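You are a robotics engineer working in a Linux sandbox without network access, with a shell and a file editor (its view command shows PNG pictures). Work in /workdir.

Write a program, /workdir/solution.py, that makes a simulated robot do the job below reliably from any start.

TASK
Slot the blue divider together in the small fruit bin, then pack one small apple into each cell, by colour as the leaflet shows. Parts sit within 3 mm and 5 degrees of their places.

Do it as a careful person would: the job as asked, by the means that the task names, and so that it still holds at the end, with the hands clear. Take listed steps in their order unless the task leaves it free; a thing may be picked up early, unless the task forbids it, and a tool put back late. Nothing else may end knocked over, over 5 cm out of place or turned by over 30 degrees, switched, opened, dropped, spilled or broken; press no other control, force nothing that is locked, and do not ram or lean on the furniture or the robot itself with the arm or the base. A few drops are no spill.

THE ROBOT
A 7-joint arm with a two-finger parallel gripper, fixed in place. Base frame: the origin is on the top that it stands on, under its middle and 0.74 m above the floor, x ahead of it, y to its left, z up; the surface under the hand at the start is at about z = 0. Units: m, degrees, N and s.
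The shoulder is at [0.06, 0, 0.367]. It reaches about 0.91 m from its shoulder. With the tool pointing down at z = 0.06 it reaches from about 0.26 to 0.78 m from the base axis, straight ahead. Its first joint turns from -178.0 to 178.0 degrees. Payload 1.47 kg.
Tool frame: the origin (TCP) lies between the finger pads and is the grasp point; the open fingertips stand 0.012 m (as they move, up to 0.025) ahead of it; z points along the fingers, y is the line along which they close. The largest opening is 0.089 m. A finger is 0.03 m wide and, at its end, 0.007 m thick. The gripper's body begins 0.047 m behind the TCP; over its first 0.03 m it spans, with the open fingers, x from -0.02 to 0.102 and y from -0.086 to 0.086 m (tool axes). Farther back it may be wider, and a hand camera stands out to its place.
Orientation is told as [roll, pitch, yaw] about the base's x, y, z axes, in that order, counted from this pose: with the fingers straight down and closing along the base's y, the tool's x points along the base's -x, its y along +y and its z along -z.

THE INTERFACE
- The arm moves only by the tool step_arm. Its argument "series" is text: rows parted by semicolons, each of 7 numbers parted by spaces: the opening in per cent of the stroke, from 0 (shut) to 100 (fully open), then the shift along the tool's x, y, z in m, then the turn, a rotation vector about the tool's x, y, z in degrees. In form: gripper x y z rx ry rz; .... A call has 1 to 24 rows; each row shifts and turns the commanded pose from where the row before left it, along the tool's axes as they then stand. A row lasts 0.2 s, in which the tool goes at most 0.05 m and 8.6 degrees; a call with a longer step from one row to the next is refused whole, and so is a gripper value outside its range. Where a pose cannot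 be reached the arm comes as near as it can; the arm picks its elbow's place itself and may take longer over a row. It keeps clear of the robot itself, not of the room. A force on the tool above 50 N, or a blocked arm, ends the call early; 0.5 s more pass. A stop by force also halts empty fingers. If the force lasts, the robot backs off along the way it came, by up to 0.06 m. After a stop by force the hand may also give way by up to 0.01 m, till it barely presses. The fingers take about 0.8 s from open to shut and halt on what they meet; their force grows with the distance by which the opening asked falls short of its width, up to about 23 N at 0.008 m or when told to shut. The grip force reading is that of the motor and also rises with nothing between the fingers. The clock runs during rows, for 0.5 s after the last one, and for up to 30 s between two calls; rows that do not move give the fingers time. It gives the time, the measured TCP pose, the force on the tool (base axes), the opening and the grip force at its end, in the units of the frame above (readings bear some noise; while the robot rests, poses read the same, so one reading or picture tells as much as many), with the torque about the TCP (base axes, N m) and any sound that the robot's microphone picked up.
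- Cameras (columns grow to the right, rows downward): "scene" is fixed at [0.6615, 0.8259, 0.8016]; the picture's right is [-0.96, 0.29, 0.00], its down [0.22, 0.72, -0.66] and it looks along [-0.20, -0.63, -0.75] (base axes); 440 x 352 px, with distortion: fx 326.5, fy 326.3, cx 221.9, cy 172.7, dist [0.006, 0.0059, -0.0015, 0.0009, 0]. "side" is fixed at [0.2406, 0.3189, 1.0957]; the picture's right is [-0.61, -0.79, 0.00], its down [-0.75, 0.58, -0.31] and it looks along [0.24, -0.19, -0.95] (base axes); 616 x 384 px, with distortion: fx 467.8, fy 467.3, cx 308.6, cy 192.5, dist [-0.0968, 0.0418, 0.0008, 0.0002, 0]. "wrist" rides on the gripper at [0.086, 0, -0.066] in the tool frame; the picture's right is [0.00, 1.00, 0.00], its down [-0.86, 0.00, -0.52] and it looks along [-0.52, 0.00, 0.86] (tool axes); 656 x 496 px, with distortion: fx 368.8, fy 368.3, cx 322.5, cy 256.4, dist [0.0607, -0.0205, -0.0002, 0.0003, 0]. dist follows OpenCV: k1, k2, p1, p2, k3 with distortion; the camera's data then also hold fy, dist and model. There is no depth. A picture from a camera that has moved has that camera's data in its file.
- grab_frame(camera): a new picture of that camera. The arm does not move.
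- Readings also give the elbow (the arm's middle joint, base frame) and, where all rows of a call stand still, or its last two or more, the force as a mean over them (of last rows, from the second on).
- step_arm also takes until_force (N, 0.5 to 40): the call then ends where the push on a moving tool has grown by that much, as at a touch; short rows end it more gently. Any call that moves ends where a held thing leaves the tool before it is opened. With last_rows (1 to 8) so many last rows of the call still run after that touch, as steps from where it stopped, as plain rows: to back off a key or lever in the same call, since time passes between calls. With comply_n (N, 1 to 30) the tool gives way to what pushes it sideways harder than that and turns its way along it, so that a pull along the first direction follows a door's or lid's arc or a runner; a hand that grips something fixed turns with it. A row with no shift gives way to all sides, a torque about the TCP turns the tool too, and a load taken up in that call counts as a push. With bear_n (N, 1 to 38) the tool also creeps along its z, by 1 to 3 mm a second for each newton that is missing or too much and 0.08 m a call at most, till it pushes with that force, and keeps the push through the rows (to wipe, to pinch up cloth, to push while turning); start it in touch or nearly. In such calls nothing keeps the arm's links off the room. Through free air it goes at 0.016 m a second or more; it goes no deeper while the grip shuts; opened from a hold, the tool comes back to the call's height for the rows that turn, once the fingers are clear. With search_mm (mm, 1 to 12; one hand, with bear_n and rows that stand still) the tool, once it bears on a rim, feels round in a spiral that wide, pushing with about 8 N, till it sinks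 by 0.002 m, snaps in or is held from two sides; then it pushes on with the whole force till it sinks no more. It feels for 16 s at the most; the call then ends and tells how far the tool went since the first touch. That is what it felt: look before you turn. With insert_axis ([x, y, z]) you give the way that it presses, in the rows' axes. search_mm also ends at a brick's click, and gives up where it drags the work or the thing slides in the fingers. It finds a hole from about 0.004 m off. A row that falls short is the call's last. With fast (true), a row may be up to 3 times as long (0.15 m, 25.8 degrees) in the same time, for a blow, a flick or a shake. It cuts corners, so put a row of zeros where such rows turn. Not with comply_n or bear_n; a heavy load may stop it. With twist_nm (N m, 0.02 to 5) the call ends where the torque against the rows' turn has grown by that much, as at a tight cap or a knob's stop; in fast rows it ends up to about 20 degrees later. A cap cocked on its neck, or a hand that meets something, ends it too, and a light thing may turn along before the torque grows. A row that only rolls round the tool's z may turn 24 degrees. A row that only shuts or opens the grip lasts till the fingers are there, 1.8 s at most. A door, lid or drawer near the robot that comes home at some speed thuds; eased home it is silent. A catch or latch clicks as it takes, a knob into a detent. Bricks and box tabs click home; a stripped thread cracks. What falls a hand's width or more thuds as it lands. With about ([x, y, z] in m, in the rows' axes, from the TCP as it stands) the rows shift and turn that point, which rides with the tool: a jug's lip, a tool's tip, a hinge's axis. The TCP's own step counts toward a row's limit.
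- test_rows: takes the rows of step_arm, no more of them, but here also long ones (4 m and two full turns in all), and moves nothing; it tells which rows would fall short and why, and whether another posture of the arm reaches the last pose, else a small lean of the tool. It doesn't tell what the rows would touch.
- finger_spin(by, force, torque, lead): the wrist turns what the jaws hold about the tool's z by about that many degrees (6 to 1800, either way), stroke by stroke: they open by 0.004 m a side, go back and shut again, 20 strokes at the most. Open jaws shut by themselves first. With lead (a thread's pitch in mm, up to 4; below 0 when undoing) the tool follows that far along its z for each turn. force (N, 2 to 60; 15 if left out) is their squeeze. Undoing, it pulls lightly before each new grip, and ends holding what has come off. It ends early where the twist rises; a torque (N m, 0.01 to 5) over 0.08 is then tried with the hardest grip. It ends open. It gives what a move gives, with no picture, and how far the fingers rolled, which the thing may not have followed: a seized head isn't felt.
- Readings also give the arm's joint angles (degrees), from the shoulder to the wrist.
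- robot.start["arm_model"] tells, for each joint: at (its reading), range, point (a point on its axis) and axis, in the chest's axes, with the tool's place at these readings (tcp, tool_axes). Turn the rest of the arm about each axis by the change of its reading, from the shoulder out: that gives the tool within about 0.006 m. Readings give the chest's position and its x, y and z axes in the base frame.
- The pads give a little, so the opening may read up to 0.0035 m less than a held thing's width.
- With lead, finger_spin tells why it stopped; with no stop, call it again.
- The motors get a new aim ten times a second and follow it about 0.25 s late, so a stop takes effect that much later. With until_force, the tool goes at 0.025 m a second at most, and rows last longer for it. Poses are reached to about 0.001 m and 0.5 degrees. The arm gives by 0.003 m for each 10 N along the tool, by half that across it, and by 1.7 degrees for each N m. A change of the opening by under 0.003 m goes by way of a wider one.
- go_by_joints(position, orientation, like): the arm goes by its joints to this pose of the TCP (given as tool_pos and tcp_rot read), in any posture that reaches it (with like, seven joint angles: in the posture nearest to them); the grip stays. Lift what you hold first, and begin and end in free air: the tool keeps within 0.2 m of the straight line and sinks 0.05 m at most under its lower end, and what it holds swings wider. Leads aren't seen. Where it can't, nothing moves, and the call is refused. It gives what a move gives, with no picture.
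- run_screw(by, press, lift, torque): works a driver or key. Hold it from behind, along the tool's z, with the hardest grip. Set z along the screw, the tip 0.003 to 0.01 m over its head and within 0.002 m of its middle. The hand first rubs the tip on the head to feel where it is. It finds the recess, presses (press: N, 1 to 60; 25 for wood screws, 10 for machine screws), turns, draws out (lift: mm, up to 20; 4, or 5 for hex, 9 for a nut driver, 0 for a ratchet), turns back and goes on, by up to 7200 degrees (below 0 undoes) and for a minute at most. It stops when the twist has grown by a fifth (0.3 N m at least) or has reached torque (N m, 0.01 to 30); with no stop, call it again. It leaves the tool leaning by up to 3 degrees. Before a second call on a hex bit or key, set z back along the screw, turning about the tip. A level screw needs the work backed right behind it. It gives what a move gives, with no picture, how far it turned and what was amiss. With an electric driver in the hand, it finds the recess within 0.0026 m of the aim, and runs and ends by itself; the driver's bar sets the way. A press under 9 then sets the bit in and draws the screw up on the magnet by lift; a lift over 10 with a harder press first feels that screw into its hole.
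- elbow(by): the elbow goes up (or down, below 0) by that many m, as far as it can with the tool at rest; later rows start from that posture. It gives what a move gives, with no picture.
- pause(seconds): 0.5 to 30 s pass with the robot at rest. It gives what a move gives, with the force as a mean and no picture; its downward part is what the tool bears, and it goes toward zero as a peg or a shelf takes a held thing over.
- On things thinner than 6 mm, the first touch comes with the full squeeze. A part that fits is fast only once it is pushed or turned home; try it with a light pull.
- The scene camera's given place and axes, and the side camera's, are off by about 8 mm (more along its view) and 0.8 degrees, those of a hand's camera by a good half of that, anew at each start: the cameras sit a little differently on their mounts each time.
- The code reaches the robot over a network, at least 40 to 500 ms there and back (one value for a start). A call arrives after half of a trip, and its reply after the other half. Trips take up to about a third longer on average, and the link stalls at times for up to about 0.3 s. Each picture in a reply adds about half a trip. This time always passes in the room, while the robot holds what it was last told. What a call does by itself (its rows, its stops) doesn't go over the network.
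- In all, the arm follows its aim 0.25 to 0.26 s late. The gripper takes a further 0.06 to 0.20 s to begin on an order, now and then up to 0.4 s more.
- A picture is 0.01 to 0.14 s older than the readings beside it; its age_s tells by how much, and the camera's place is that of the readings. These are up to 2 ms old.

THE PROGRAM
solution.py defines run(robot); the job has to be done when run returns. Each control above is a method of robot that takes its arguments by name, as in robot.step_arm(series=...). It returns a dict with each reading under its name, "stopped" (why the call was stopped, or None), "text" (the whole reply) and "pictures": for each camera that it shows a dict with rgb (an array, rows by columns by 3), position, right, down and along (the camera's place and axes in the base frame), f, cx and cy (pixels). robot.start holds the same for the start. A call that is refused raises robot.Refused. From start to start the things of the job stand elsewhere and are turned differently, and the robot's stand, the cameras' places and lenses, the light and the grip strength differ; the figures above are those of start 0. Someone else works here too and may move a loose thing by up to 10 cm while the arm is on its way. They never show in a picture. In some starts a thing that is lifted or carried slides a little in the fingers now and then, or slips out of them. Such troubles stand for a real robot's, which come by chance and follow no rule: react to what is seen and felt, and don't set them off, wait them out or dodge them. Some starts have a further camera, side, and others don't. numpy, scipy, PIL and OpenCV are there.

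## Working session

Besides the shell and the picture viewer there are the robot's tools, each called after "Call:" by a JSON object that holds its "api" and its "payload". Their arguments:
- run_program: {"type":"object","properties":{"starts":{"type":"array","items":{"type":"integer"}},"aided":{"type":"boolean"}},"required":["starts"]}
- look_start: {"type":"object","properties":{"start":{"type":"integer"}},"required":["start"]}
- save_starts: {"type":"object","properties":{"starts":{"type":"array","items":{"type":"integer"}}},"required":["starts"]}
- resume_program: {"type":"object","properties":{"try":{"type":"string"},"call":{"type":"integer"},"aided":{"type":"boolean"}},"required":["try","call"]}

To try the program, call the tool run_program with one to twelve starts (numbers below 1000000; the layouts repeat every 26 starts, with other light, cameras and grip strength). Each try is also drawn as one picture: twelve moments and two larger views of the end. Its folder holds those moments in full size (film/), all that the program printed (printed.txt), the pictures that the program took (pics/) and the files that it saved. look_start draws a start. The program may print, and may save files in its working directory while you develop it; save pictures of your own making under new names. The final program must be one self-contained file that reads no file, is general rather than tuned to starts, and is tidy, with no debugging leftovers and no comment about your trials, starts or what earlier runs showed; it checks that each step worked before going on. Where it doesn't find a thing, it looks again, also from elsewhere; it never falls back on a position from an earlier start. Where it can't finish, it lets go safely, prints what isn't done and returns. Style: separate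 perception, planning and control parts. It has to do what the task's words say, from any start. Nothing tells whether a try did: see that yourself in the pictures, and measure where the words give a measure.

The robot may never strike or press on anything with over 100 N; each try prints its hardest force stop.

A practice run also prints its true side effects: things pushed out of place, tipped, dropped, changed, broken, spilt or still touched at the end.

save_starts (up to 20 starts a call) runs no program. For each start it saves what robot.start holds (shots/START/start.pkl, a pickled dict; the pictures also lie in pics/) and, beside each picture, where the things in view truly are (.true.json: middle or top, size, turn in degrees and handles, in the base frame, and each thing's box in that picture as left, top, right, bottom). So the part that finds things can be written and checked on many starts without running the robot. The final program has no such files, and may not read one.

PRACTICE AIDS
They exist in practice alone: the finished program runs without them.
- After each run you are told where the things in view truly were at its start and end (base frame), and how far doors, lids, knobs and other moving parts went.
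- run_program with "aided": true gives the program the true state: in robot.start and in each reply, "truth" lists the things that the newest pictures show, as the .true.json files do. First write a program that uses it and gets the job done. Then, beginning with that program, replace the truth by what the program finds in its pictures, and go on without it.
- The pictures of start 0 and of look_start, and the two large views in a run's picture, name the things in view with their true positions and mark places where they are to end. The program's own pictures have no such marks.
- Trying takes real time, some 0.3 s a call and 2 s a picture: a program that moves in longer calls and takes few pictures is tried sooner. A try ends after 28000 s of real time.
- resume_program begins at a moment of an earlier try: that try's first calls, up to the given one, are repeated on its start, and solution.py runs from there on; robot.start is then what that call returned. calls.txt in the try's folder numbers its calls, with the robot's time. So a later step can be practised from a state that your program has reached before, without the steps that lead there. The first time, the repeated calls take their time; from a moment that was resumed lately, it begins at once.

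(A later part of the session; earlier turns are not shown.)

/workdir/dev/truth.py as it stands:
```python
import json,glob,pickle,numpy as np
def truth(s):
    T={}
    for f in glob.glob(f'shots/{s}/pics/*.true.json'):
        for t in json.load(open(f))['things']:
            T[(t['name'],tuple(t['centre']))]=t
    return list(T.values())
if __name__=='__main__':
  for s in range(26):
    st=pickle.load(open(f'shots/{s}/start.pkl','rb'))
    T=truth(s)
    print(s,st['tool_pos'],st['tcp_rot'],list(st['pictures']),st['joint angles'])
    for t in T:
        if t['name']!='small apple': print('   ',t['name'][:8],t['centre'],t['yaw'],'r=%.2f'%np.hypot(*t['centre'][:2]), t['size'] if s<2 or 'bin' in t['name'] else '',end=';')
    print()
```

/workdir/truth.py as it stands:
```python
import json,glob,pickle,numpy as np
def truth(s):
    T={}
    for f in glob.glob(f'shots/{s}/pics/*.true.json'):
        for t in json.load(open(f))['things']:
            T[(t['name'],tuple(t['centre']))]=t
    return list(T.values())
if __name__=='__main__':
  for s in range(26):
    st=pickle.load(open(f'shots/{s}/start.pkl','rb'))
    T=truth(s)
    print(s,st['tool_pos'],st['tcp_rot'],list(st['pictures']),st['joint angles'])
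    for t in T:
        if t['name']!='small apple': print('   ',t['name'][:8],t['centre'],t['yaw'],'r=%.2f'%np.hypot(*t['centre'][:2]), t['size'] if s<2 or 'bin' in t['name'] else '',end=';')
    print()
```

```bash
mkdir -p /workdir/src; cd /workdir/src; cat > 00_head.py <<'E'
"""Slot the divider together in the fruit bin and pack the apples as the leaflet shows.

The parts of this file: shapes of the things, perception, planning, control, the job.
Units are metres, degrees and newtons; places are in the base frame unless told otherwise.
"""
import itertools
from collections import namedtuple

import cv2
import numpy as np
from scipy.ndimage import map_coordinates
from scipy.optimize import least_squares, minimize
from scipy.spatial.transform import Rotation

# ======================================================================================
# Shapes of the things
# ======================================================================================

# The bin's frame: origin under its middle, x along its long sides.
BIN_OUTER = np.array([0.1438, 0.1288])    # half sizes of the rim
BIN_INNER = np.array([0.1322, 0.1172])
BIN_RIM = 0.055
BIN_FLOOR = 0.005
GROOVE_X, GROOVE_Y = 0.044, 0.039         # the grooves' distances from the middle
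CELL_PITCH = np.array([0.0884, 0.0784])

# A strip's frame: origin in its middle, x along it, z up.
STRIP_LENGTH = {"long": 0.262, "short": 0.232}
STRIP_HEIGHT = 0.040
STRIP_THICKNESS = 0.003
STRIP_CHAMFER = (0.003, 0.005)
RACK_FLOOR = 0.010

APPLE_RADIUS = 0.027
APPLE_MIDDLE = 0.0255                     # height of an apple's middle over what it rests on
TRAY_FLOOR = 0.004
APPLE_COLOURS = ("red", "yellow", "green")

# The leaflet's frame: origin in the middle of its foot, x to the reader's right, y away from
# the reader. Places on its sheet are (to the right, up the sheet).
LEAFLET_WIDTH, LEAFLET_SHEET, LEAFLET_DEPTH, LEAFLET_LEAN = 0.420, 0.297, 0.193, 27.0
PANEL_COLUMNS = (-0.152, -0.051, 0.051, 0.152)
PANEL_ROWS = (0.183, 0.058)
PLAN_PANEL = np.array([0.152, 0.060])     # the "from above" picture, and its half sizes
PLAN_HALF = np.array([0.0455, 0.0408])
STEP_ICONS = ((0.184, 0.251), (-0.120, 0.120), (-0.018, 0.120))   # the apple steps' parts

LOW_THINGS = 0.060                        # all but the leaflet and the robot end below this

UP = np.array([0.0, 0.0, 1.0])
TOOL_DOWN = np.diag([-1.0, 1.0, -1.0])


class Unfinished(Exception):
    """A step that the job depends on could not be done."""


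class Pose(namedtuple("Pose", "p R")):
    """A frame: its origin, and its axes as columns."""

    def apply(self, points):
        return np.asarray(points, float) @ self.R.T + self.p

    def local(self, points):
        return (np.asarray(points, float) - self.p) @ self.R

    def __matmul__(self, other):
        return Pose(self.apply(other.p), self.R @ other.R)

    def inverse(self):
        return Pose(-self.p @ self.R, self.R.T)

    def shifted(self, by):
        return Pose(self.p + by, self.R)

    def at_height(self, z):
        return self.shifted((z - self.p[2]) * UP)

    @property
    def heading(self):
        return np.degrees(np.arctan2(self.R[1, 0], self.R[0, 0]))


def turn(axis, degrees):
    return Rotation.from_euler(axis, degrees, degrees=True).as_matrix()


def turn_by(vector):
    return Rotation.from_rotvec(vector, degrees=True).as_matrix()


def turn_between(a, b):
    """The rotation vector, in a's axes, that takes the axes a to b."""
    return Rotation.from_matrix(a.T @ b).as_rotvec(degrees=True)


def upright(x, y, z, heading):
    return Pose(np.array([x, y, z], float), turn("z", heading))


def unit(v):
    return v / np.linalg.norm(v, axis=-1, keepdims=True)


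def wrap(degrees):
    return (degrees + 180.0) % 360.0 - 180.0


def grid(*axes):
    return np.array(list(itertools.product(*axes)), float)


def bin_corners():
    rim = grid(BIN_OUTER[0] * np.array([-1, 1]), BIN_OUTER[1] * np.array([-1, 1]), [BIN_RIM])
    return np.vstack([rim, rim * [0.98, 0.98, 0.0]])


def strip_corners(kind):
    x, z, (dx, dz) = STRIP_LENGTH[kind] / 2, STRIP_HEIGHT / 2, STRIP_CHAMFER
    faces = [-STRIP_THICKNESS / 2, STRIP_THICKNESS / 2]
    return np.vstack([grid([-x, x], faces, [dz - z, z - dz]), grid([dx - x, x - dx], faces, [-z, z])])


def on_sheet(places):
    """Places on the leaflet's sheet as points in the leaflet's frame."""
    lean = np.radians(LEAFLET_LEAN)
    return np.asarray(places, float) @ np.array([[1, 0, 0], [0, np.sin(lean), np.cos(lean)]])


Slot = namedtuple("Slot", "kind pose")    # where a strip belongs, in the bin's frame
SLOTS = ([Slot("long", upright(0, y, BIN_FLOOR + STRIP_HEIGHT / 2, 0)) for y in (-GROOVE_Y, GROOVE_Y)]
         + [Slot("short", upright(x, 0, BIN_FLOOR + STRIP_HEIGHT / 2, 90)) for x in (-GROOVE_X, GROOVE_X)])
CELLS = list(itertools.product((-1, 0, 1), repeat=2))


def cell_middle(cell):
    """Where the middle of a cell's apple belongs, in the bin's frame."""
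    return np.append(CELL_PITCH * cell, BIN_FLOOR + APPLE_MIDDLE)


E
cat > 10_see.py <<'E'
# ======================================================================================
# Perception
# ======================================================================================

Strip = namedtuple("Strip", "kind pose")
Apple = namedtuple("Apple", "colour middle outline")   # outline: level offsets from the middle


def colour_mask(rgb, colour):
    r, g, b = np.moveaxis(np.asarray(rgb, np.float32) + 1.0, -1, 0)
    if colour == "orange":
        return (g > 0.40 * r) & (g < 0.77 * r + 25 * (r > 250)) & (b < 0.62 * g) & (b < 0.45 * r) & (r > 60)
    if colour == "red":
        return (g < 0.52 * r) & (b > 0.62 * g) & (b < 0.6 * r) & (r > 45)
    if colour == "yellow":
        return (g > 0.75 * r + 22 * (r > 250)) & (g < 1.12 * r) & (b < 0.57 * g) & (r > 75)
    if colour == "green":
        return (g > 1.12 * r) & (b < 0.6 * g) & (g > 55)
    if colour == "blue":
        return (b > 1.9 * r) & (b > 1.45 * g) & (b > 40)
    if colour == "purple":
        return (b > 1.35 * g) & (r > 1.03 * g) & (b > 1.1 * r) & (b < 1.9 * r)
    raise ValueError(colour)


class View:
    """A picture with its camera. A mount is the camera's error: a shift and a turn in its axes."""

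    def __init__(self, picture, mount=None):
        self.rgb = np.asarray(picture["rgb"], np.float32)
        self.smooth = cv2.GaussianBlur(self.rgb, (0, 0), 0.8)
        self.size = np.array(self.rgb.shape[1::-1])
        self.focal = np.array([picture["f"], picture.get("fy", picture["f"])], float)
        self.centre = np.array([picture["cx"], picture["cy"]], float)
        self.distortion = np.array(picture.get("dist", np.zeros(5)), float)
        axes = np.column_stack([picture["right"], picture["down"], picture["along"]])
        self.told = Pose(np.array(picture["position"], float), Rotation.from_matrix(axes).as_matrix())
        self.set_mount(np.zeros(6) if mount is None else mount)
        self._masks = {}

    def set_mount(self, mount):
        self.camera = self.told @ Pose(mount[:3], turn_by(mount[3:]))

    def mask(self, colour):
        if colour not in self._masks:
            self._masks[colour] = colour_mask(self.smooth, colour)
        return self._masks[colour]

    def project(self, points):
        seen = self.camera.local(points)
        x, y = np.moveaxis(np.clip(seen[..., :2] / np.maximum(seen[..., 2:], 1e-4), -1.5, 1.5), -1, 0)
        k1, k2, p1, p2, k3 = self.distortion
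        rr = x * x + y * y
        gain = 1 + rr * (k1 + rr * (k2 + rr * k3))
        bent = [x * gain + 2 * p1 * x * y + p2 * (rr + 2 * x * x),
                y * gain + 2 * p2 * x * y + p1 * (rr + 2 * y * y)]
        return np.stack(bent, -1) * self.focal + self.centre

    def rays(self, pixels):
        flat = (np.asarray(pixels, float).reshape(-1, 1, 2) - self.centre) / self.focal
        straight = cv2.undistortPoints(flat, np.eye(3), self.distortion)[:, 0]
        return unit(np.column_stack([straight, np.ones(len(straight))])) @ self.camera.R.T

    def on_level(self, pixels, z):
        """Where the pixels' rays meet the height z; far away for rays that never do."""
        rays = self.rays(pixels)
        return self.camera.p + rays * ((z - self.camera.p[2]) / np.minimum(rays[:, 2:], -1e-3))

    def inside(self, pixels, margin=0):
        return ((pixels >= margin) & (pixels <= self.size - 1 - margin)).all(-1)

    def pixels_per_metre(self, point):
        return self.focal[0] / max(self.camera.local(point)[2], 1e-3)

    def share(self, colour, points):
        """The share of the points in view that show the colour; None if most are out of view."""
        pixels = self.project(points)
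        seen = self.inside(pixels)
        return float(sample(self.mask(colour), pixels[seen]).mean()) if seen.mean() > 0.5 else None


def sample(image, pixels):
    return map_coordinates(np.asarray(image, np.float32), [pixels[..., 1], pixels[..., 0]],
                           order=1, mode="nearest")


def blobs(mask, least_area):
    """The pixels of each connected patch of the mask, largest first."""
    _, labels, stats, _ = cv2.connectedComponentsWithStats(mask.astype(np.uint8))
    areas = stats[1:, cv2.CC_STAT_AREA]
    return [np.argwhere(labels == i + 1)[:, ::-1].astype(float)
            for i in np.argsort(-areas) if areas[i] >= least_area]


def find_edges(view, channel, pixels, normals, reach, least_step):
    """Where the channel falls most steeply along each normal, and whether that is a clear edge."""
    offsets = np.arange(-reach - 1, reach + 1.01, 0.25)
    lines = pixels[:, None] + offsets[None, :, None] * normals[:, None]
    profile = sample(channel, lines)
    fall = profile[:, :-8] - profile[:, 8:]
    best = fall.argmax(1)
    rows = np.arange(len(best))
    near = np.abs(np.arange(fall.shape[1]) - best[:, None]) <= 6
    weight = np.maximum(fall - 0.6 * fall[rows, best][:, None], 0) * near + 1e-9
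    offset = (weight * offsets[4:-4]).sum(1) / weight.sum(1)
    clear = (view.inside(lines, 1).all(1) & (fall[rows, best] > least_step)
             & (best > 0) & (best < fall.shape[1] - 1))
    return pixels + offset[:, None] * normals, clear


class Outline:
    """The convex outline of a patch of pixels, to be compared with that of a convex shape."""

    DIRECTIONS = np.column_stack([np.cos(np.arange(72) * np.pi / 36), np.sin(np.arange(72) * np.pi / 36)])

    def __init__(self, view, pixels, grow=0.5):
        self.view = view
        extent = pixels @ self.DIRECTIONS.T
        self.known = view.inside(pixels[extent.argmax(0)], 2)
        self.extent = extent.max(0) + grow

    def errors(self, corners):
        """By how many pixels the shape reaches past the patch, in each direction."""
        over = (self.view.project(corners) @ self.DIRECTIONS.T).max(0) - self.extent
        return np.where(self.known, over, np.minimum(over, 0))


# ---- the bin -------------------------------------------------------------------------

def spot_bin(view):
    """The bin's rough pose from its orange outline, or None."""
    mask = cv2.morphologyEx(view.mask("orange").astype(np.uint8), cv2.MORPH_OPEN, np.ones((3, 3)))
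    divider = view.mask("blue") | view.mask("red") | view.mask("yellow") | view.mask("green")
    filled = cv2.morphologyEx(mask, cv2.MORPH_CLOSE, np.ones((15, 15))).astype(bool)
    best = None
    for pixels in blobs(mask.astype(bool) | (filled & divider), 600)[:2]:
        outline = Outline(view, pixels)
        middle = view.on_level(pixels.mean(0), BIN_RIM)[0]
        scale = view.pixels_per_metre(middle)
        for heading in range(0, 180, 30):
            fit = least_squares(
                lambda v: outline.errors(upright(v[0], v[1], 0, v[2]).apply(bin_corners())) / scale,
                [middle[0], middle[1], heading], loss="cauchy", f_scale=0.004, x_scale=[0.01, 0.01, 5])
            if np.median(np.abs(fit.fun)) < 0.012 and (best is None or fit.cost < best.cost):
                best = fit
    return None if best is None else upright(best.x[0], best.x[1], 0, best.x[2])


def rim_edges(view, pose, reach):
    """The rim's edges that face the camera cleanly, found near where the pose puts them.

    Gives the points in the bin's frame, the axis that each one's edge fixes, the pixels found,
    the edges' normals in the picture, and how many points were looked for.
    """
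    eye = pose.local(view.camera.p)
    r, g, b = np.moveaxis(view.rgb, -1, 0)
    kinds = [(BIN_OUTER, r - b, 0.0, 25)] + ([(BIN_INNER, -g, 0.03, 15)] if reach <= 4 else [])
    found, sought = [], 0
    for (half, channel, inset, step), axis, side in itertools.product(kinds, (0, 1), (-1, 1)):
        if side * eye[axis] > half[axis] - inset:
            continue
        points = np.full((40, 3), BIN_RIM)
        points[:, axis] = side * half[axis]
        points[:, 1 - axis] = np.linspace(-0.9, 0.9, 40) * half[1 - axis]
        pixels = view.project(pose.apply(points))
        along = unit(view.project(pose.apply(points + 0.001 * np.eye(3)[1 - axis])) - pixels + 1e-9)
        outward = view.project(pose.apply(points + 0.001 * side * np.eye(3)[axis])) - pixels
        normals = unit(outward - (outward * along).sum(1, keepdims=True) * along + 1e-9)
        edges, clear = find_edges(view, channel, pixels, normals, reach, step)
        clear &= sample(view.mask("orange"), edges - 2.5 * normals) > 0.5
        sought += (view.inside(pixels, 8) & (sample(view.smooth.max(-1), pixels) > 70)).sum()
        found.append((points[clear], np.full(clear.sum(), axis), edges[clear], normals[clear]))
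    return [np.concatenate(part) for part in zip(*found)] + [sought]


def rim_errors(view, pose, edges):
    points, _, pixels, normals, _ = edges
    return ((view.project(pose.apply(points)) - pixels) * normals).sum(1)


def rim_is_matched(view, pose, edges):
    good = np.abs(rim_errors(view, pose, edges)) < 1.0
    return good.sum() > 0.55 * edges[4] and min((good & (edges[1] == axis)).sum() for axis in (0, 1)) >= 12


def fit_bin(view, guess):
    """The bin's exact pose from a guess that is a few millimetres off at most, or None."""
    v = np.array([guess.p[0], guess.p[1], guess.heading])

    def pose_of(v):
        return upright(v[0], v[1], guess.p[2], v[2])

    for reach in (12, 6, 3, 3):
        edges = rim_edges(view, pose_of(v), reach)
        start = v
        v = least_squares(lambda v: np.append(rim_errors(view, pose_of(v), edges), (v - start) / [0.01, 0.01, 4]),
                          v, loss="cauchy", f_scale=reach / 6, x_scale=[0.001, 0.001, 0.4]).x
    return pose_of(v) if rim_is_matched(view, pose_of(v), edges) else None


def calibrate_on_bin(views, guess):
    """The bin's pose and the hand camera's mount from several views of the bin, or None."""
    v = np.array([guess.p[0], guess.p[1], 0.0, guess.heading, 0, 0, 0, 0, 0, 0])
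    spread = np.array([1, 1, 0.002, 100] + [0.005] * 3 + [0.6] * 3)
    prior = v.copy()

    def mounted(v):
        for view in views:
            view.set_mount(v[4:])
        return upright(*v[:4])

    def errors(v):
        pose = mounted(v)
        return np.concatenate([rim_errors(view, pose, e) for view, e in zip(views, edges)] + [(v - prior) / spread])

    for reach in (24, 14, 8, 3, 3):
        pose = mounted(v)
        edges = [rim_edges(view, pose, reach) for view in views]
        v = least_squares(errors, v, loss="cauchy", f_scale=reach / 6,
                          x_scale=[0.001] * 3 + [0.3] + [0.001] * 3 + [0.2] * 3).x
    pose = mounted(v)
    if all(rim_is_matched(view, pose, e) for view, e in zip(views, edges)):
        return pose, v[4:]
    return None


# ---- the leaflet ---------------------------------------------------------------------

def saturation(rgb):
    return 1 - (rgb.min(-1) + 8) / (rgb.max(-1) + 8)


def sheet_samples():
    """Places on the leaflet that are printed in colour, and places that are blank."""
    printed = np.vstack([(x, y) + grid([-0.022, 0, 0.022], [-0.012, 0.012])
                         for x in PANEL_COLUMNS for y in PANEL_ROWS])
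    blank = np.vstack([grid([-0.204, 0.204], np.linspace(0.02, 0.28, 8)),
                       grid(np.linspace(-0.19, 0.19, 12), [0.006, 0.136, 0.228]),
                       grid(np.linspace(0.08, 0.19, 4), [0.28]), grid([-0.101, 0, 0.101], [0.15, 0.215])])
    return on_sheet(printed), on_sheet(blank)


def leaflet_scores(view, places):
    """How much each (x, y, heading) looks like the leaflet: colour in the panels, paper between."""
    printed, blank = sheet_samples()
    colourful = np.clip((saturation(view.smooth) - 0.18) / 0.2, 0, 1)
    paper = (1 - colourful) * (view.smooth.max(-1) > 70)
    c, s = np.cos(np.radians(places[:, 2:])), np.sin(np.radians(places[:, 2:]))
    score = 1.0
    for points, image in ((printed, colourful), (blank, paper)):
        x, y, z = points.T
        world = np.stack([places[:, :1] + c * x - s * y, places[:, 1:2] + s * x + c * y, z + 0 * c], -1)
        pixels = view.project(world)
        score = score * np.where(view.inside(pixels), sample(image, pixels), 0.4).mean(1)
    return score


def spot_leaflet(view, around, reach):
    """The leaflet's pose within reach of a point, facing the robot's side, or None."""
    steps = np.arange(-reach, reach + 0.001, 0.02)
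    places = grid(around[0] + steps, around[1] + steps, np.arange(-180, 180, 8))
    facing = wrap(places[:, 2] + 90 - np.degrees(np.arctan2(places[:, 1], places[:, 0])))
    places = places[(np.abs(facing) < 70) & (np.hypot(places[:, 0], places[:, 1]) > 0.3)]
    scores = np.concatenate([leaflet_scores(view, part) for part in np.array_split(places, 20)])
    scale = np.array([0.01, 0.01, 3.0])
    fits = [minimize(lambda v: -leaflet_scores(view, (v * scale)[None])[0], place / scale, method="Nelder-Mead",
                     options={"initial_simplex": place / scale + np.vstack([np.zeros(3), np.eye(3)]), "xatol": 0.02})
            for place in places[np.argsort(-scores)[:6]]]
    best = min(fits, key=lambda fit: fit.fun)
    x, y, heading = best.x * scale
    return upright(x, y, 0, heading) if -best.fun > 0.55 else None


def sheet_colour(view, leaflet, place, radius):
    """The apple colour that is printed at a place on the leaflet, or None."""
    points = leaflet.apply(on_sheet(place + radius * grid(*[np.linspace(-0.7, 0.7, 5)] * 2)))
    shares = {colour: view.share(colour, points) or 0.0 for colour in APPLE_COLOURS}
    colour = max(shares, key=shares.get)
    return colour if shares[colour] > 0.4 else None


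def read_leaflet(view, leaflet):
    """The colour for each (column, row) of the "from above" picture, and the order of colours."""
    step = 0.001
    xs, ys = np.arange(-0.06, 0.06, step), np.arange(-0.055, 0.055, step)
    pixels = view.project(leaflet.apply(on_sheet(PLAN_PANEL + grid(xs, ys))))
    printed = (sample(saturation(view.smooth), pixels) > 0.4).reshape(len(xs), len(ys))
    size = tuple(np.round(2 * PLAN_HALF[::-1] / step).astype(int))
    fill = cv2.boxFilter(printed.astype(np.float32), -1, size, borderType=cv2.BORDER_CONSTANT)
    if fill.max() < 0.8:
        return None
    i, j = np.argwhere(fill > fill.max() - 0.005).mean(0)
    middle = PLAN_PANEL + [xs[0] + i * step, ys[0] + j * step]
    pitch = CELL_PITCH * PLAN_HALF / BIN_OUTER
    plan = {cell: sheet_colour(view, leaflet, middle + pitch * cell, 0.005) for cell in CELLS}
    if None in plan.values():
        return None
    icons = [sheet_colour(view, leaflet, np.array(place), 0.007) for place in STEP_ICONS]
    order = list(dict.fromkeys([colour for colour in icons if colour] + list(APPLE_COLOURS)))
    return plan, order


# ---- the strips ----------------------------------------------------------------------

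def spot_colour(view, colour, z, keep):
    """The middle of the largest gathering of a colour at the height z among the points kept."""
    pixels = np.argwhere(view.mask(colour))[:, ::-1]
    pixels = pixels[::max(1, len(pixels) // 1500)]
    if len(pixels) < 20:
        return None
    points = view.on_level(pixels, z)
    points = points[keep(points)]
    if len(points) < 20:
        return None
    near = np.linalg.norm(points[:, None] - points[None], axis=-1) < 0.16
    return points[near[near.sum(1).argmax()]].mean(0)


def blue_outline(view, pixels):
    """A blue patch's outline, its border found to a part of a pixel."""
    patch = np.zeros(view.rgb.shape[:2], np.uint8)
    patch[pixels[:, 1].astype(int), pixels[:, 0].astype(int)] = 1
    border = np.vstack(cv2.findContours(patch, cv2.RETR_EXTERNAL, cv2.CHAIN_APPROX_NONE)[0])[:, 0].astype(float)
    soft = cv2.GaussianBlur(patch.astype(np.float32), (0, 0), 1.5)
    normals = -unit(np.column_stack([sample(np.gradient(soft, axis=a), border) for a in (1, 0)]) + 1e-9)
    edges, clear = find_edges(view, view.rgb[..., 2] - view.rgb[..., 0], border, normals, 2.5, 20)
    return Outline(view, np.where(clear[:, None], edges, border), grow=0.0)


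def find_standing_strips(view, floor):
    """The strips that stand apart on their edges at the height floor."""
    strips = []
    for pixels in blobs(view.mask("blue"), 300):
        points = view.on_level(pixels[::3], floor + 0.75 * STRIP_HEIGHT)
        along = np.linalg.svd(points - points.mean(0), full_matrices=False)[2][0]
        if not 0.17 < np.ptp(points @ along) < 0.33 or not view.inside(pixels, 2).all():
            continue
        outline = blue_outline(view, pixels)
        middle = points.mean(0)
        scale = view.pixels_per_metre(middle)

        def pose_of(v):
            return (upright(v[0], v[1], floor, v[2]) @ Pose(np.zeros(3), turn("x", v[3]))
                    @ upright(0, 0, STRIP_HEIGHT / 2, 0))

        def errors(v, kind):
            return np.append(outline.errors(pose_of(v).apply(strip_corners(kind))) / scale, v[3] * 3e-5)

        heading = np.degrees(np.arctan2(along[1], along[0]))
        fits = [(least_squares(errors, [middle[0], middle[1], heading, lean], args=(kind,), loss="soft_l1",
                               f_scale=0.0005, x_scale=[0.001, 0.001, 0.5, 2]), kind)
                for kind in STRIP_LENGTH for lean in (-6, 6)]
        fit, kind = min(fits, key=lambda pair: pair[0].cost)
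        if np.abs(fit.fun).max() < 0.003 and abs(fit.x[3]) < 25:
            strips.append(Strip(kind, pose_of(fit.x)))
    return strips


def slot_is_filled(view, bin_pose, slot):
    """Whether a strip's top edge shows all along the slot."""
    half = STRIP_LENGTH[slot.kind] / 2 - 0.006
    pose = bin_pose @ slot.pose
    shares = [view.share("blue", pose.apply(grid(np.linspace(a, b, 20), [0], [STRIP_HEIGHT / 2])))
              for a, b in ((-half, -0.06), (-0.03, 0.03), (0.06, half))]
    return all(share is not None and share > 0.7 for share in shares)


# ---- the apples ----------------------------------------------------------------------

def chroma(rgb):
    logs = np.log(rgb + 12.0)
    return np.stack([logs[..., 0] - logs[..., 1], logs[..., 1] - logs[..., 2]], -1)


def cone(axis, half_angle, count=72):
    """Rays round an axis, and for each the way outward."""
    first = unit(np.cross(axis, [0.3, 0.9, 0.1]))
    angles = np.linspace(0, 2 * np.pi, count, endpoint=False)[:, None]
    outward = np.cos(angles) * first + np.sin(angles) * np.cross(axis, first)
    return np.cos(half_angle) * axis + np.sin(half_angle) * outward, outward


def fit_ball(view, colour, middle):
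    """The cone of rays that grazes an apple near middle: axis, half angle and rays; or None."""
    eye = view.camera.p
    axis = unit(middle - eye)
    half_angle = np.arcsin(min(APPLE_RADIUS / np.linalg.norm(middle - eye), 0.9))
    core = view.project(eye + np.vstack([cone(axis, half_angle * f, 24)[0] for f in (0.4, 0.6, 0.75)]))
    core = core[view.inside(core) & (sample(view.mask(colour), core) > 0.5)]
    if len(core) < 20:
        return None
    tones = chroma(view.smooth)
    own = np.median([sample(tones[..., k], core) for k in (0, 1)], axis=1)
    likeness = -np.minimum(np.linalg.norm((tones - own) * [1.5, 1.0], axis=-1), 0.7)
    for share in (0.35, 0.15, 0.1):
        rays, outward = cone(axis, half_angle)
        pixels = view.project(eye + rays)
        normals = unit(view.project(eye + rays + 0.002 * outward) - pixels + 1e-9)
        reach = max(2.0, round(share * half_angle * view.focal[0]))
        edges, clear = find_edges(view, likeness, pixels, normals, reach, 0.05)
        clear &= sample(view.mask(colour), edges - normals * max(2.0, 0.04 * half_angle * view.focal[0])) > 0.5
        if clear.sum() < 24:
            return None
        rays = view.rays(edges[clear])
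        fit = least_squares(lambda v: np.arccos(np.clip(rays @ unit(axis + v[:2] @ outward[[0, 18]]), -1, 1)) - v[2],
                            [0, 0, half_angle], loss="cauchy", f_scale=0.05 * half_angle)
        axis, half_angle = unit(axis + fit.x[:2] @ outward[[0, 18]]), fit.x[2]
    rays = rays[np.abs(fit.fun) < 0.12 * half_angle]
    return (axis, half_angle, rays) if len(rays) >= 24 else None


def measure_apple(view, colour, guess):
    """The apple of that colour near the guess, taken to be at the guess's height; or None."""
    ball = fit_ball(view, colour, guess)
    if ball is None:
        return None
    axis, half_angle, rays = ball
    distance = (guess[2] - view.camera.p[2]) / min(axis[2], -1e-3)
    if not 0.8 < distance * np.sin(half_angle) / APPLE_RADIUS < 1.25:
        return None
    middle = view.camera.p + distance * axis
    grazed = view.camera.p + rays * distance * np.cos(half_angle)
    return Apple(colour, middle, (grazed - middle)[:, :2])


def find_apples(view, z):
    """Round patches of an apple's colour and size, taken to have their middles at the height z."""
    apples = []
    for colour in APPLE_COLOURS:
        mask = view.mask(colour).astype(np.uint8)
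        solid = np.zeros_like(mask)
        contours, family = cv2.findContours(mask, cv2.RETR_CCOMP, cv2.CHAIN_APPROX_SIMPLE)
        for contour, (_, _, _, parent) in zip(contours, family[0] if contours else []):
            if parent >= 0 and cv2.contourArea(contour) < 0.15 * cv2.contourArea(contours[parent]):
                cv2.drawContours(solid, [contour], -1, 1, -1)
        depth = cv2.distanceTransform(np.pad(mask | solid, 1), cv2.DIST_L2, 5)[1:-1, 1:-1]
        peaks = np.argwhere((depth >= 3) & (depth >= cv2.dilate(depth, np.ones((7, 7)))))
        taken = []
        for row, column in sorted(peaks.tolist(), key=lambda peak: -depth[peak[0], peak[1]]):
            guess = view.on_level([column, row], z)[0]
            radius = APPLE_RADIUS * view.pixels_per_metre(guess)
            if (np.hypot(*guess[:2]) > 1.1 or not 0.55 < depth[row, column] / radius < 1.3
                    or any(np.linalg.norm(guess - other) < 1.4 * APPLE_RADIUS for other in taken)):
                continue
            apple = measure_apple(view, colour, guess)
            if apple is not None and stands_out(view, apple):
                taken.append(apple.middle)
                apples.append(apple)
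    return apples


def stands_out(view, apple):
    """Whether the apple's disc is of its colour and lies on the table, the tray or the bin."""
    eye = view.camera.p
    axis, angle = unit(apple.middle - eye), APPLE_RADIUS / np.linalg.norm(apple.middle - eye)
    disc = eye + np.vstack([cone(axis, angle * f, 24)[0] for f in (0.45, 0.75)])
    ring = view.project(eye + cone(axis, angle * 1.35, 36)[0])
    ring = ring[view.inside(ring)]
    if (view.share(apple.colour, disc) or 0.0) < 0.7 or len(ring) < 12:
        return False
    r, g, _ = np.moveaxis(view.smooth, -1, 0)
    return sample(view.mask(apple.colour), ring).mean() < 0.45 and sample(g > 0.97 * r, ring).mean() < 0.6


E
cd /workdir; cat > dev/t_scene.py <<'E'
import sys,os,json,pickle,time;sys.path.insert(0,'dev')
exec(open('src/00_head.py').read()+open('src/10_see.py').read())
from truth import truth
np.set_printoptions(precision=3,suppress=True)
for s in sorted(map(int,os.listdir('shots'))):
    st=pickle.load(open(f'shots/{s}/start.pkl','rb'));T=truth(s)+truth(s%26);v=View(st['pictures']['scene'])
    g=lambda n:[t for t in T if n in t['name']]
    t0=time.time();b=spot_bin(v);tb=g('bin')[0]
    o='%d bin %s'%(s,None if b is None else '%.0f %.0f'%(1000*np.linalg.norm(b.p[:2]-tb['centre'][:2]),(b.heading-tb['yaw']+90)%180-90))
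    L=spot_leaflet(v,np.array(tb['centre']),.5)
    if L is None:o+=' NOLEAF'
    else:
        o+=' leaf sc%.2f'%leaflet_scores(v,np.array([[*L.p[:2],L.heading]]))[0]
        if g('leaflet'): t=g('leaflet')[0];o+=' %.0f %.0f'%(1000*np.linalg.norm(L.apply([0,.0965,0])[:2]-t['centre'][:2]),wrap(L.heading-t['yaw']))
        r=read_leaflet(v,L);o+=' '+(''.join(c[0] for c in r[0].values())+'/'+''.join(c[0] for c in r[1]) if r else 'unread')
    k=lambda p:np.hypot(p[:,0],p[:,1])<1.1
    r=spot_colour(v,'blue',.03,k);o+=' rack %.0f'%(1000*np.linalg.norm(r-np.mean([t['centre'] for t in g('divider')],0)))
    A=np.array([t['centre'] for t in g('small apple')])
    r=spot_colour(v,'purple',.01,k);o+=' tray %s'%(r is not None and round(1000*np.linalg.norm(r-np.median(A,0))))
    F=find_apples(v,.029);d=[np.linalg.norm(A-a.middle,axis=1).min() for a in F]
    o+=' apples %d false %s'%(sum(x<.04 for x in d),[(a.colour,a.middle[:2]) for a,x in zip(F,d) if x>=.04])
    print(o,'%.1fs'%(time.time()-t0))
E
python3 dev/t_scene.py
```

```text
0 bin 2 -1 leaf sc0.69 18 1 ryryyyryr/ryg rack 14 tray 54 apples 9 false [] 9.5s
1 bin 21 1 leaf sc0.73 27 2 unread rack 19 tray 76 apples 9 false [] 7.9s
2 bin 18 -0 leaf sc0.77 22 -1 ryrygyryr/ryg rack 32 tray 49 apples 9 false [] 8.0s
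3 bin 10 0 leaf sc0.55 unread rack 15 tray 48 apples 7 false [] 7.8s
4 bin 16 -1 leaf sc0.68 13 -0 unread rack 13 tray 68 apples 9 false [] 7.8s
5 bin 16 -0 leaf sc0.74 ryrygyryr/ryg rack 29 tray 33 apples 9 false [('green', array([ 0.143, -0.343]))] 7.9s
6 bin 4 0 leaf sc0.64 21 2 ryrygyryr/ryg rack 22 tray 38 apples 9 false [('green', array([-0.158,  0.289]))] 7.4s
7 bin 37 -3 leaf sc0.58 32 -1 ryryyyryr/ryg rack 36 tray 90 apples 9 false [] 7.5s
8 bin 18 -0 leaf sc0.66 12 -1 ryryyyryr/ygr rack 25 tray 69 apples 9 false [] 8.8s
9 bin 50 2 leaf sc0.68 ryrygyryr/ygr rack 77 tray 20 apples 1 false [('red', array([ 0.665, -0.37 ])), ('red', array([ 0.693, -0.253])), ('red', array([ 0.553, -0.342])), ('yellow', array([ 0.736, -0.324])), ('yellow', array([ 0.65 , -0.176])), ('yellow', array([ 0.622, -0.296])), ('yellow', array([ 0.508, -0.267])), ('green', array([ 0.579, -0.223]))] 9.3s
10 bin 35 1 leaf sc0.74 65 1 unread rack 29 tray 38 apples 0 false [('red', array([ 0.18 , -0.191])), ('red', array([ 0.298, -0.302])), ('red', array([ 0.182, -0.307])), ('yellow', array([ 0.474, -0.294])), ('yellow', array([ 0.237, -0.252])), ('yellow', array([ 0.241, -0.372])), ('yellow', array([ 0.234, -0.133])), ('green', array([ 0.293, -0.189]))] 7.7s
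11 bin 21 0 leaf sc0.68 ryrygyryr/ryg rack 20 tray 34 apples 9 false [] 8.2s
12 bin 12 -1 leaf sc0.72 33 0 ryrygyryr/ygr rack 25 tray 36 apples 9 false [] 7.9s
13 bin 5 0 leaf sc0.75 10 1 unread rack 11 tray 61 apples 8 false [] 7.3s
14 bin 20 0 leaf sc0.70 48 -1 unread rack 28 tray 24 apples 8 false [('yellow', array([ 0.254, -0.348]))] 8.3s
15 bin 6 0 leaf sc0.60 ryrygyryr/ygr rack 7 tray 46 apples 9 false [] 8.0s
16 bin 15 -1 leaf sc0.62 32 0 ryrygyryr/ryg rack 24 tray 33 apples 8 false [] 7.7s
17 bin 4 0 leaf sc0.83 11 -0 unread rack 5 tray 38 apples 9 false [] 7.6s
18 bin 11 0 leaf sc0.71 ryrygyryr/ryg rack 21 tray 48 apples 9 false [] 9.2s
19 bin 22 -0 leaf sc0.68 61 -1 unread rack 10 tray 24 apples 2 false [('red', array([ 0.063, -0.303])), ('red', array([ 0.064, -0.468])), ('yellow', array([ 0.138, -0.472])), ('yellow', array([ 0.145, -0.304])), ('green', array([ 0.142, -0.387]))] 7.3s
20 bin 8 -0 leaf sc0.63 ryryyyryr/ygr rack 14 tray 69 apples 9 false [] 7.8s
21 bin 20 -1 leaf sc0.64 ryrygyryr/ygr rack 13 tray 23 apples 5 false [('red', array([ 0.141, -0.258])), ('red', array([ 0.214, -0.299])), ('yellow', array([ 0.285, -0.347])), ('yellow', array([ 0.438, -0.202]))] 7.3s
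22 bin 33 2 leaf sc0.71 50 1 ryrygyryr/ygr rack 46 tray 38 apples 9 false [] 8.9s
23 bin 15 1 leaf sc0.66 28 1 ryrygyryr/ryg rack 30 tray 29 apples 9 false [] 7.8s
24 bin 15 0 leaf sc0.70 ryryyyryr/ryg rack 24 tray 69 apples 9 false [] 7.3s
25 bin 20 -0 leaf sc0.72 26 -0 ryrygyryr/ryg rack 20 tray 38 apples 9 false [] 9.4s
1000 bin 16 -1 leaf sc0.65 24 -1 ryrygyryr/ygr rack 25 tray 45 apples 9 false [] 9.0s
1001 bin 18 1 leaf sc0.62 48 2 ryryyyryr/ryg rack 18 tray 48 apples 2 false [('red', array([-0.002, -0.375])), ('red', array([-0.114, -0.227])), ('red', array([-0.037, -0.215])), ('red', array([-0.101, -0.31 ])), ('yellow', array([-0.021, -0.293])), ('yellow', array([-0.09 , -0.395])), ('yellow', array([ 0.043, -0.194]))] 7.8s
1002 bin 22 1 leaf sc0.68 22 0 ryryyyryr/ryg rack 32 tray 75 apples 6 false [] 7.7s
1003 bin 21 -1 leaf sc0.64 ryrygyryr/ryg rack 17 tray 52 apples 9 false [] 8.4s
1004 bin 23 -0 leaf sc0.57 20 1 ryryyyryr/yrg rack 24 tray 84 apples 7 false [] 8.0s
1005 bin 16 -0 leaf sc0.79 25 -0 ryrygyryr/ryg rack 15 tray 44 apples 9 false [] 8.4s
1006 bin 9 -1 leaf sc0.63 20 -2 ryrygyryr/ryg rack 24 tray 46 apples 9 false [] 7.7s
1007 bin 8 -0 leaf sc0.69 20 -0 ryrygyryr/ryg rack 16 tray 54 apples 7 false [] 8.6s
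1008 bin 7 0 leaf sc0.71 4 1 ryrygyryr/ryg rack 36 tray 33 apples 9 false [] 7.9s
1009 bin 23 0 leaf sc0.67 ryrygyryr/ygr rack 33 tray 28 apples 9 false [] 7.7s
1010 bin 33 -0 leaf sc0.75 52 -0 ryrygyryr/ygr rack 63 tray 28 apples 9 false [] 7.4s
1011 bin 16 1 NOLEAF rack 27 tray 34 apples 9 false [] 8.2s
1012 bin 11 -0 leaf sc0.64 ryrygyryr/ygr rack 19 tray 55 apples 9 false [] 7.5s
1013 bin 13 1 leaf sc0.81 8 1 unread rack 12 tray 48 apples 9 false [] 7.8s
1014 bin 27 -1 leaf sc0.66 51 0 ryryyyryr/ryg rack 13 tray 30 apples 9 false [] 8.6s
1015 bin 24 1 leaf sc0.61 34 1 ryryyyryr/yrg rack 10 tray 26 apples 6 false [('yellow', array([-0.087, -0.483]))] 7.8s
1016 bin 13 -2 NOLEAF rack 18 tray 31 apples 9 false [] 7.6s
1017 bin 13 -0 leaf sc0.74 42 -0 unread rack 7 tray 65 apples 8 false [] 7.0s
1018 bin 10 1 leaf sc0.72 21 2 unread rack 24 tray 50 apples 9 false [] 7.4s
1019 bin 18 1 leaf sc0.66 13 1 ryryyyryr/rgy rack 34 tray 55 apples 9 false [] 7.9s
```

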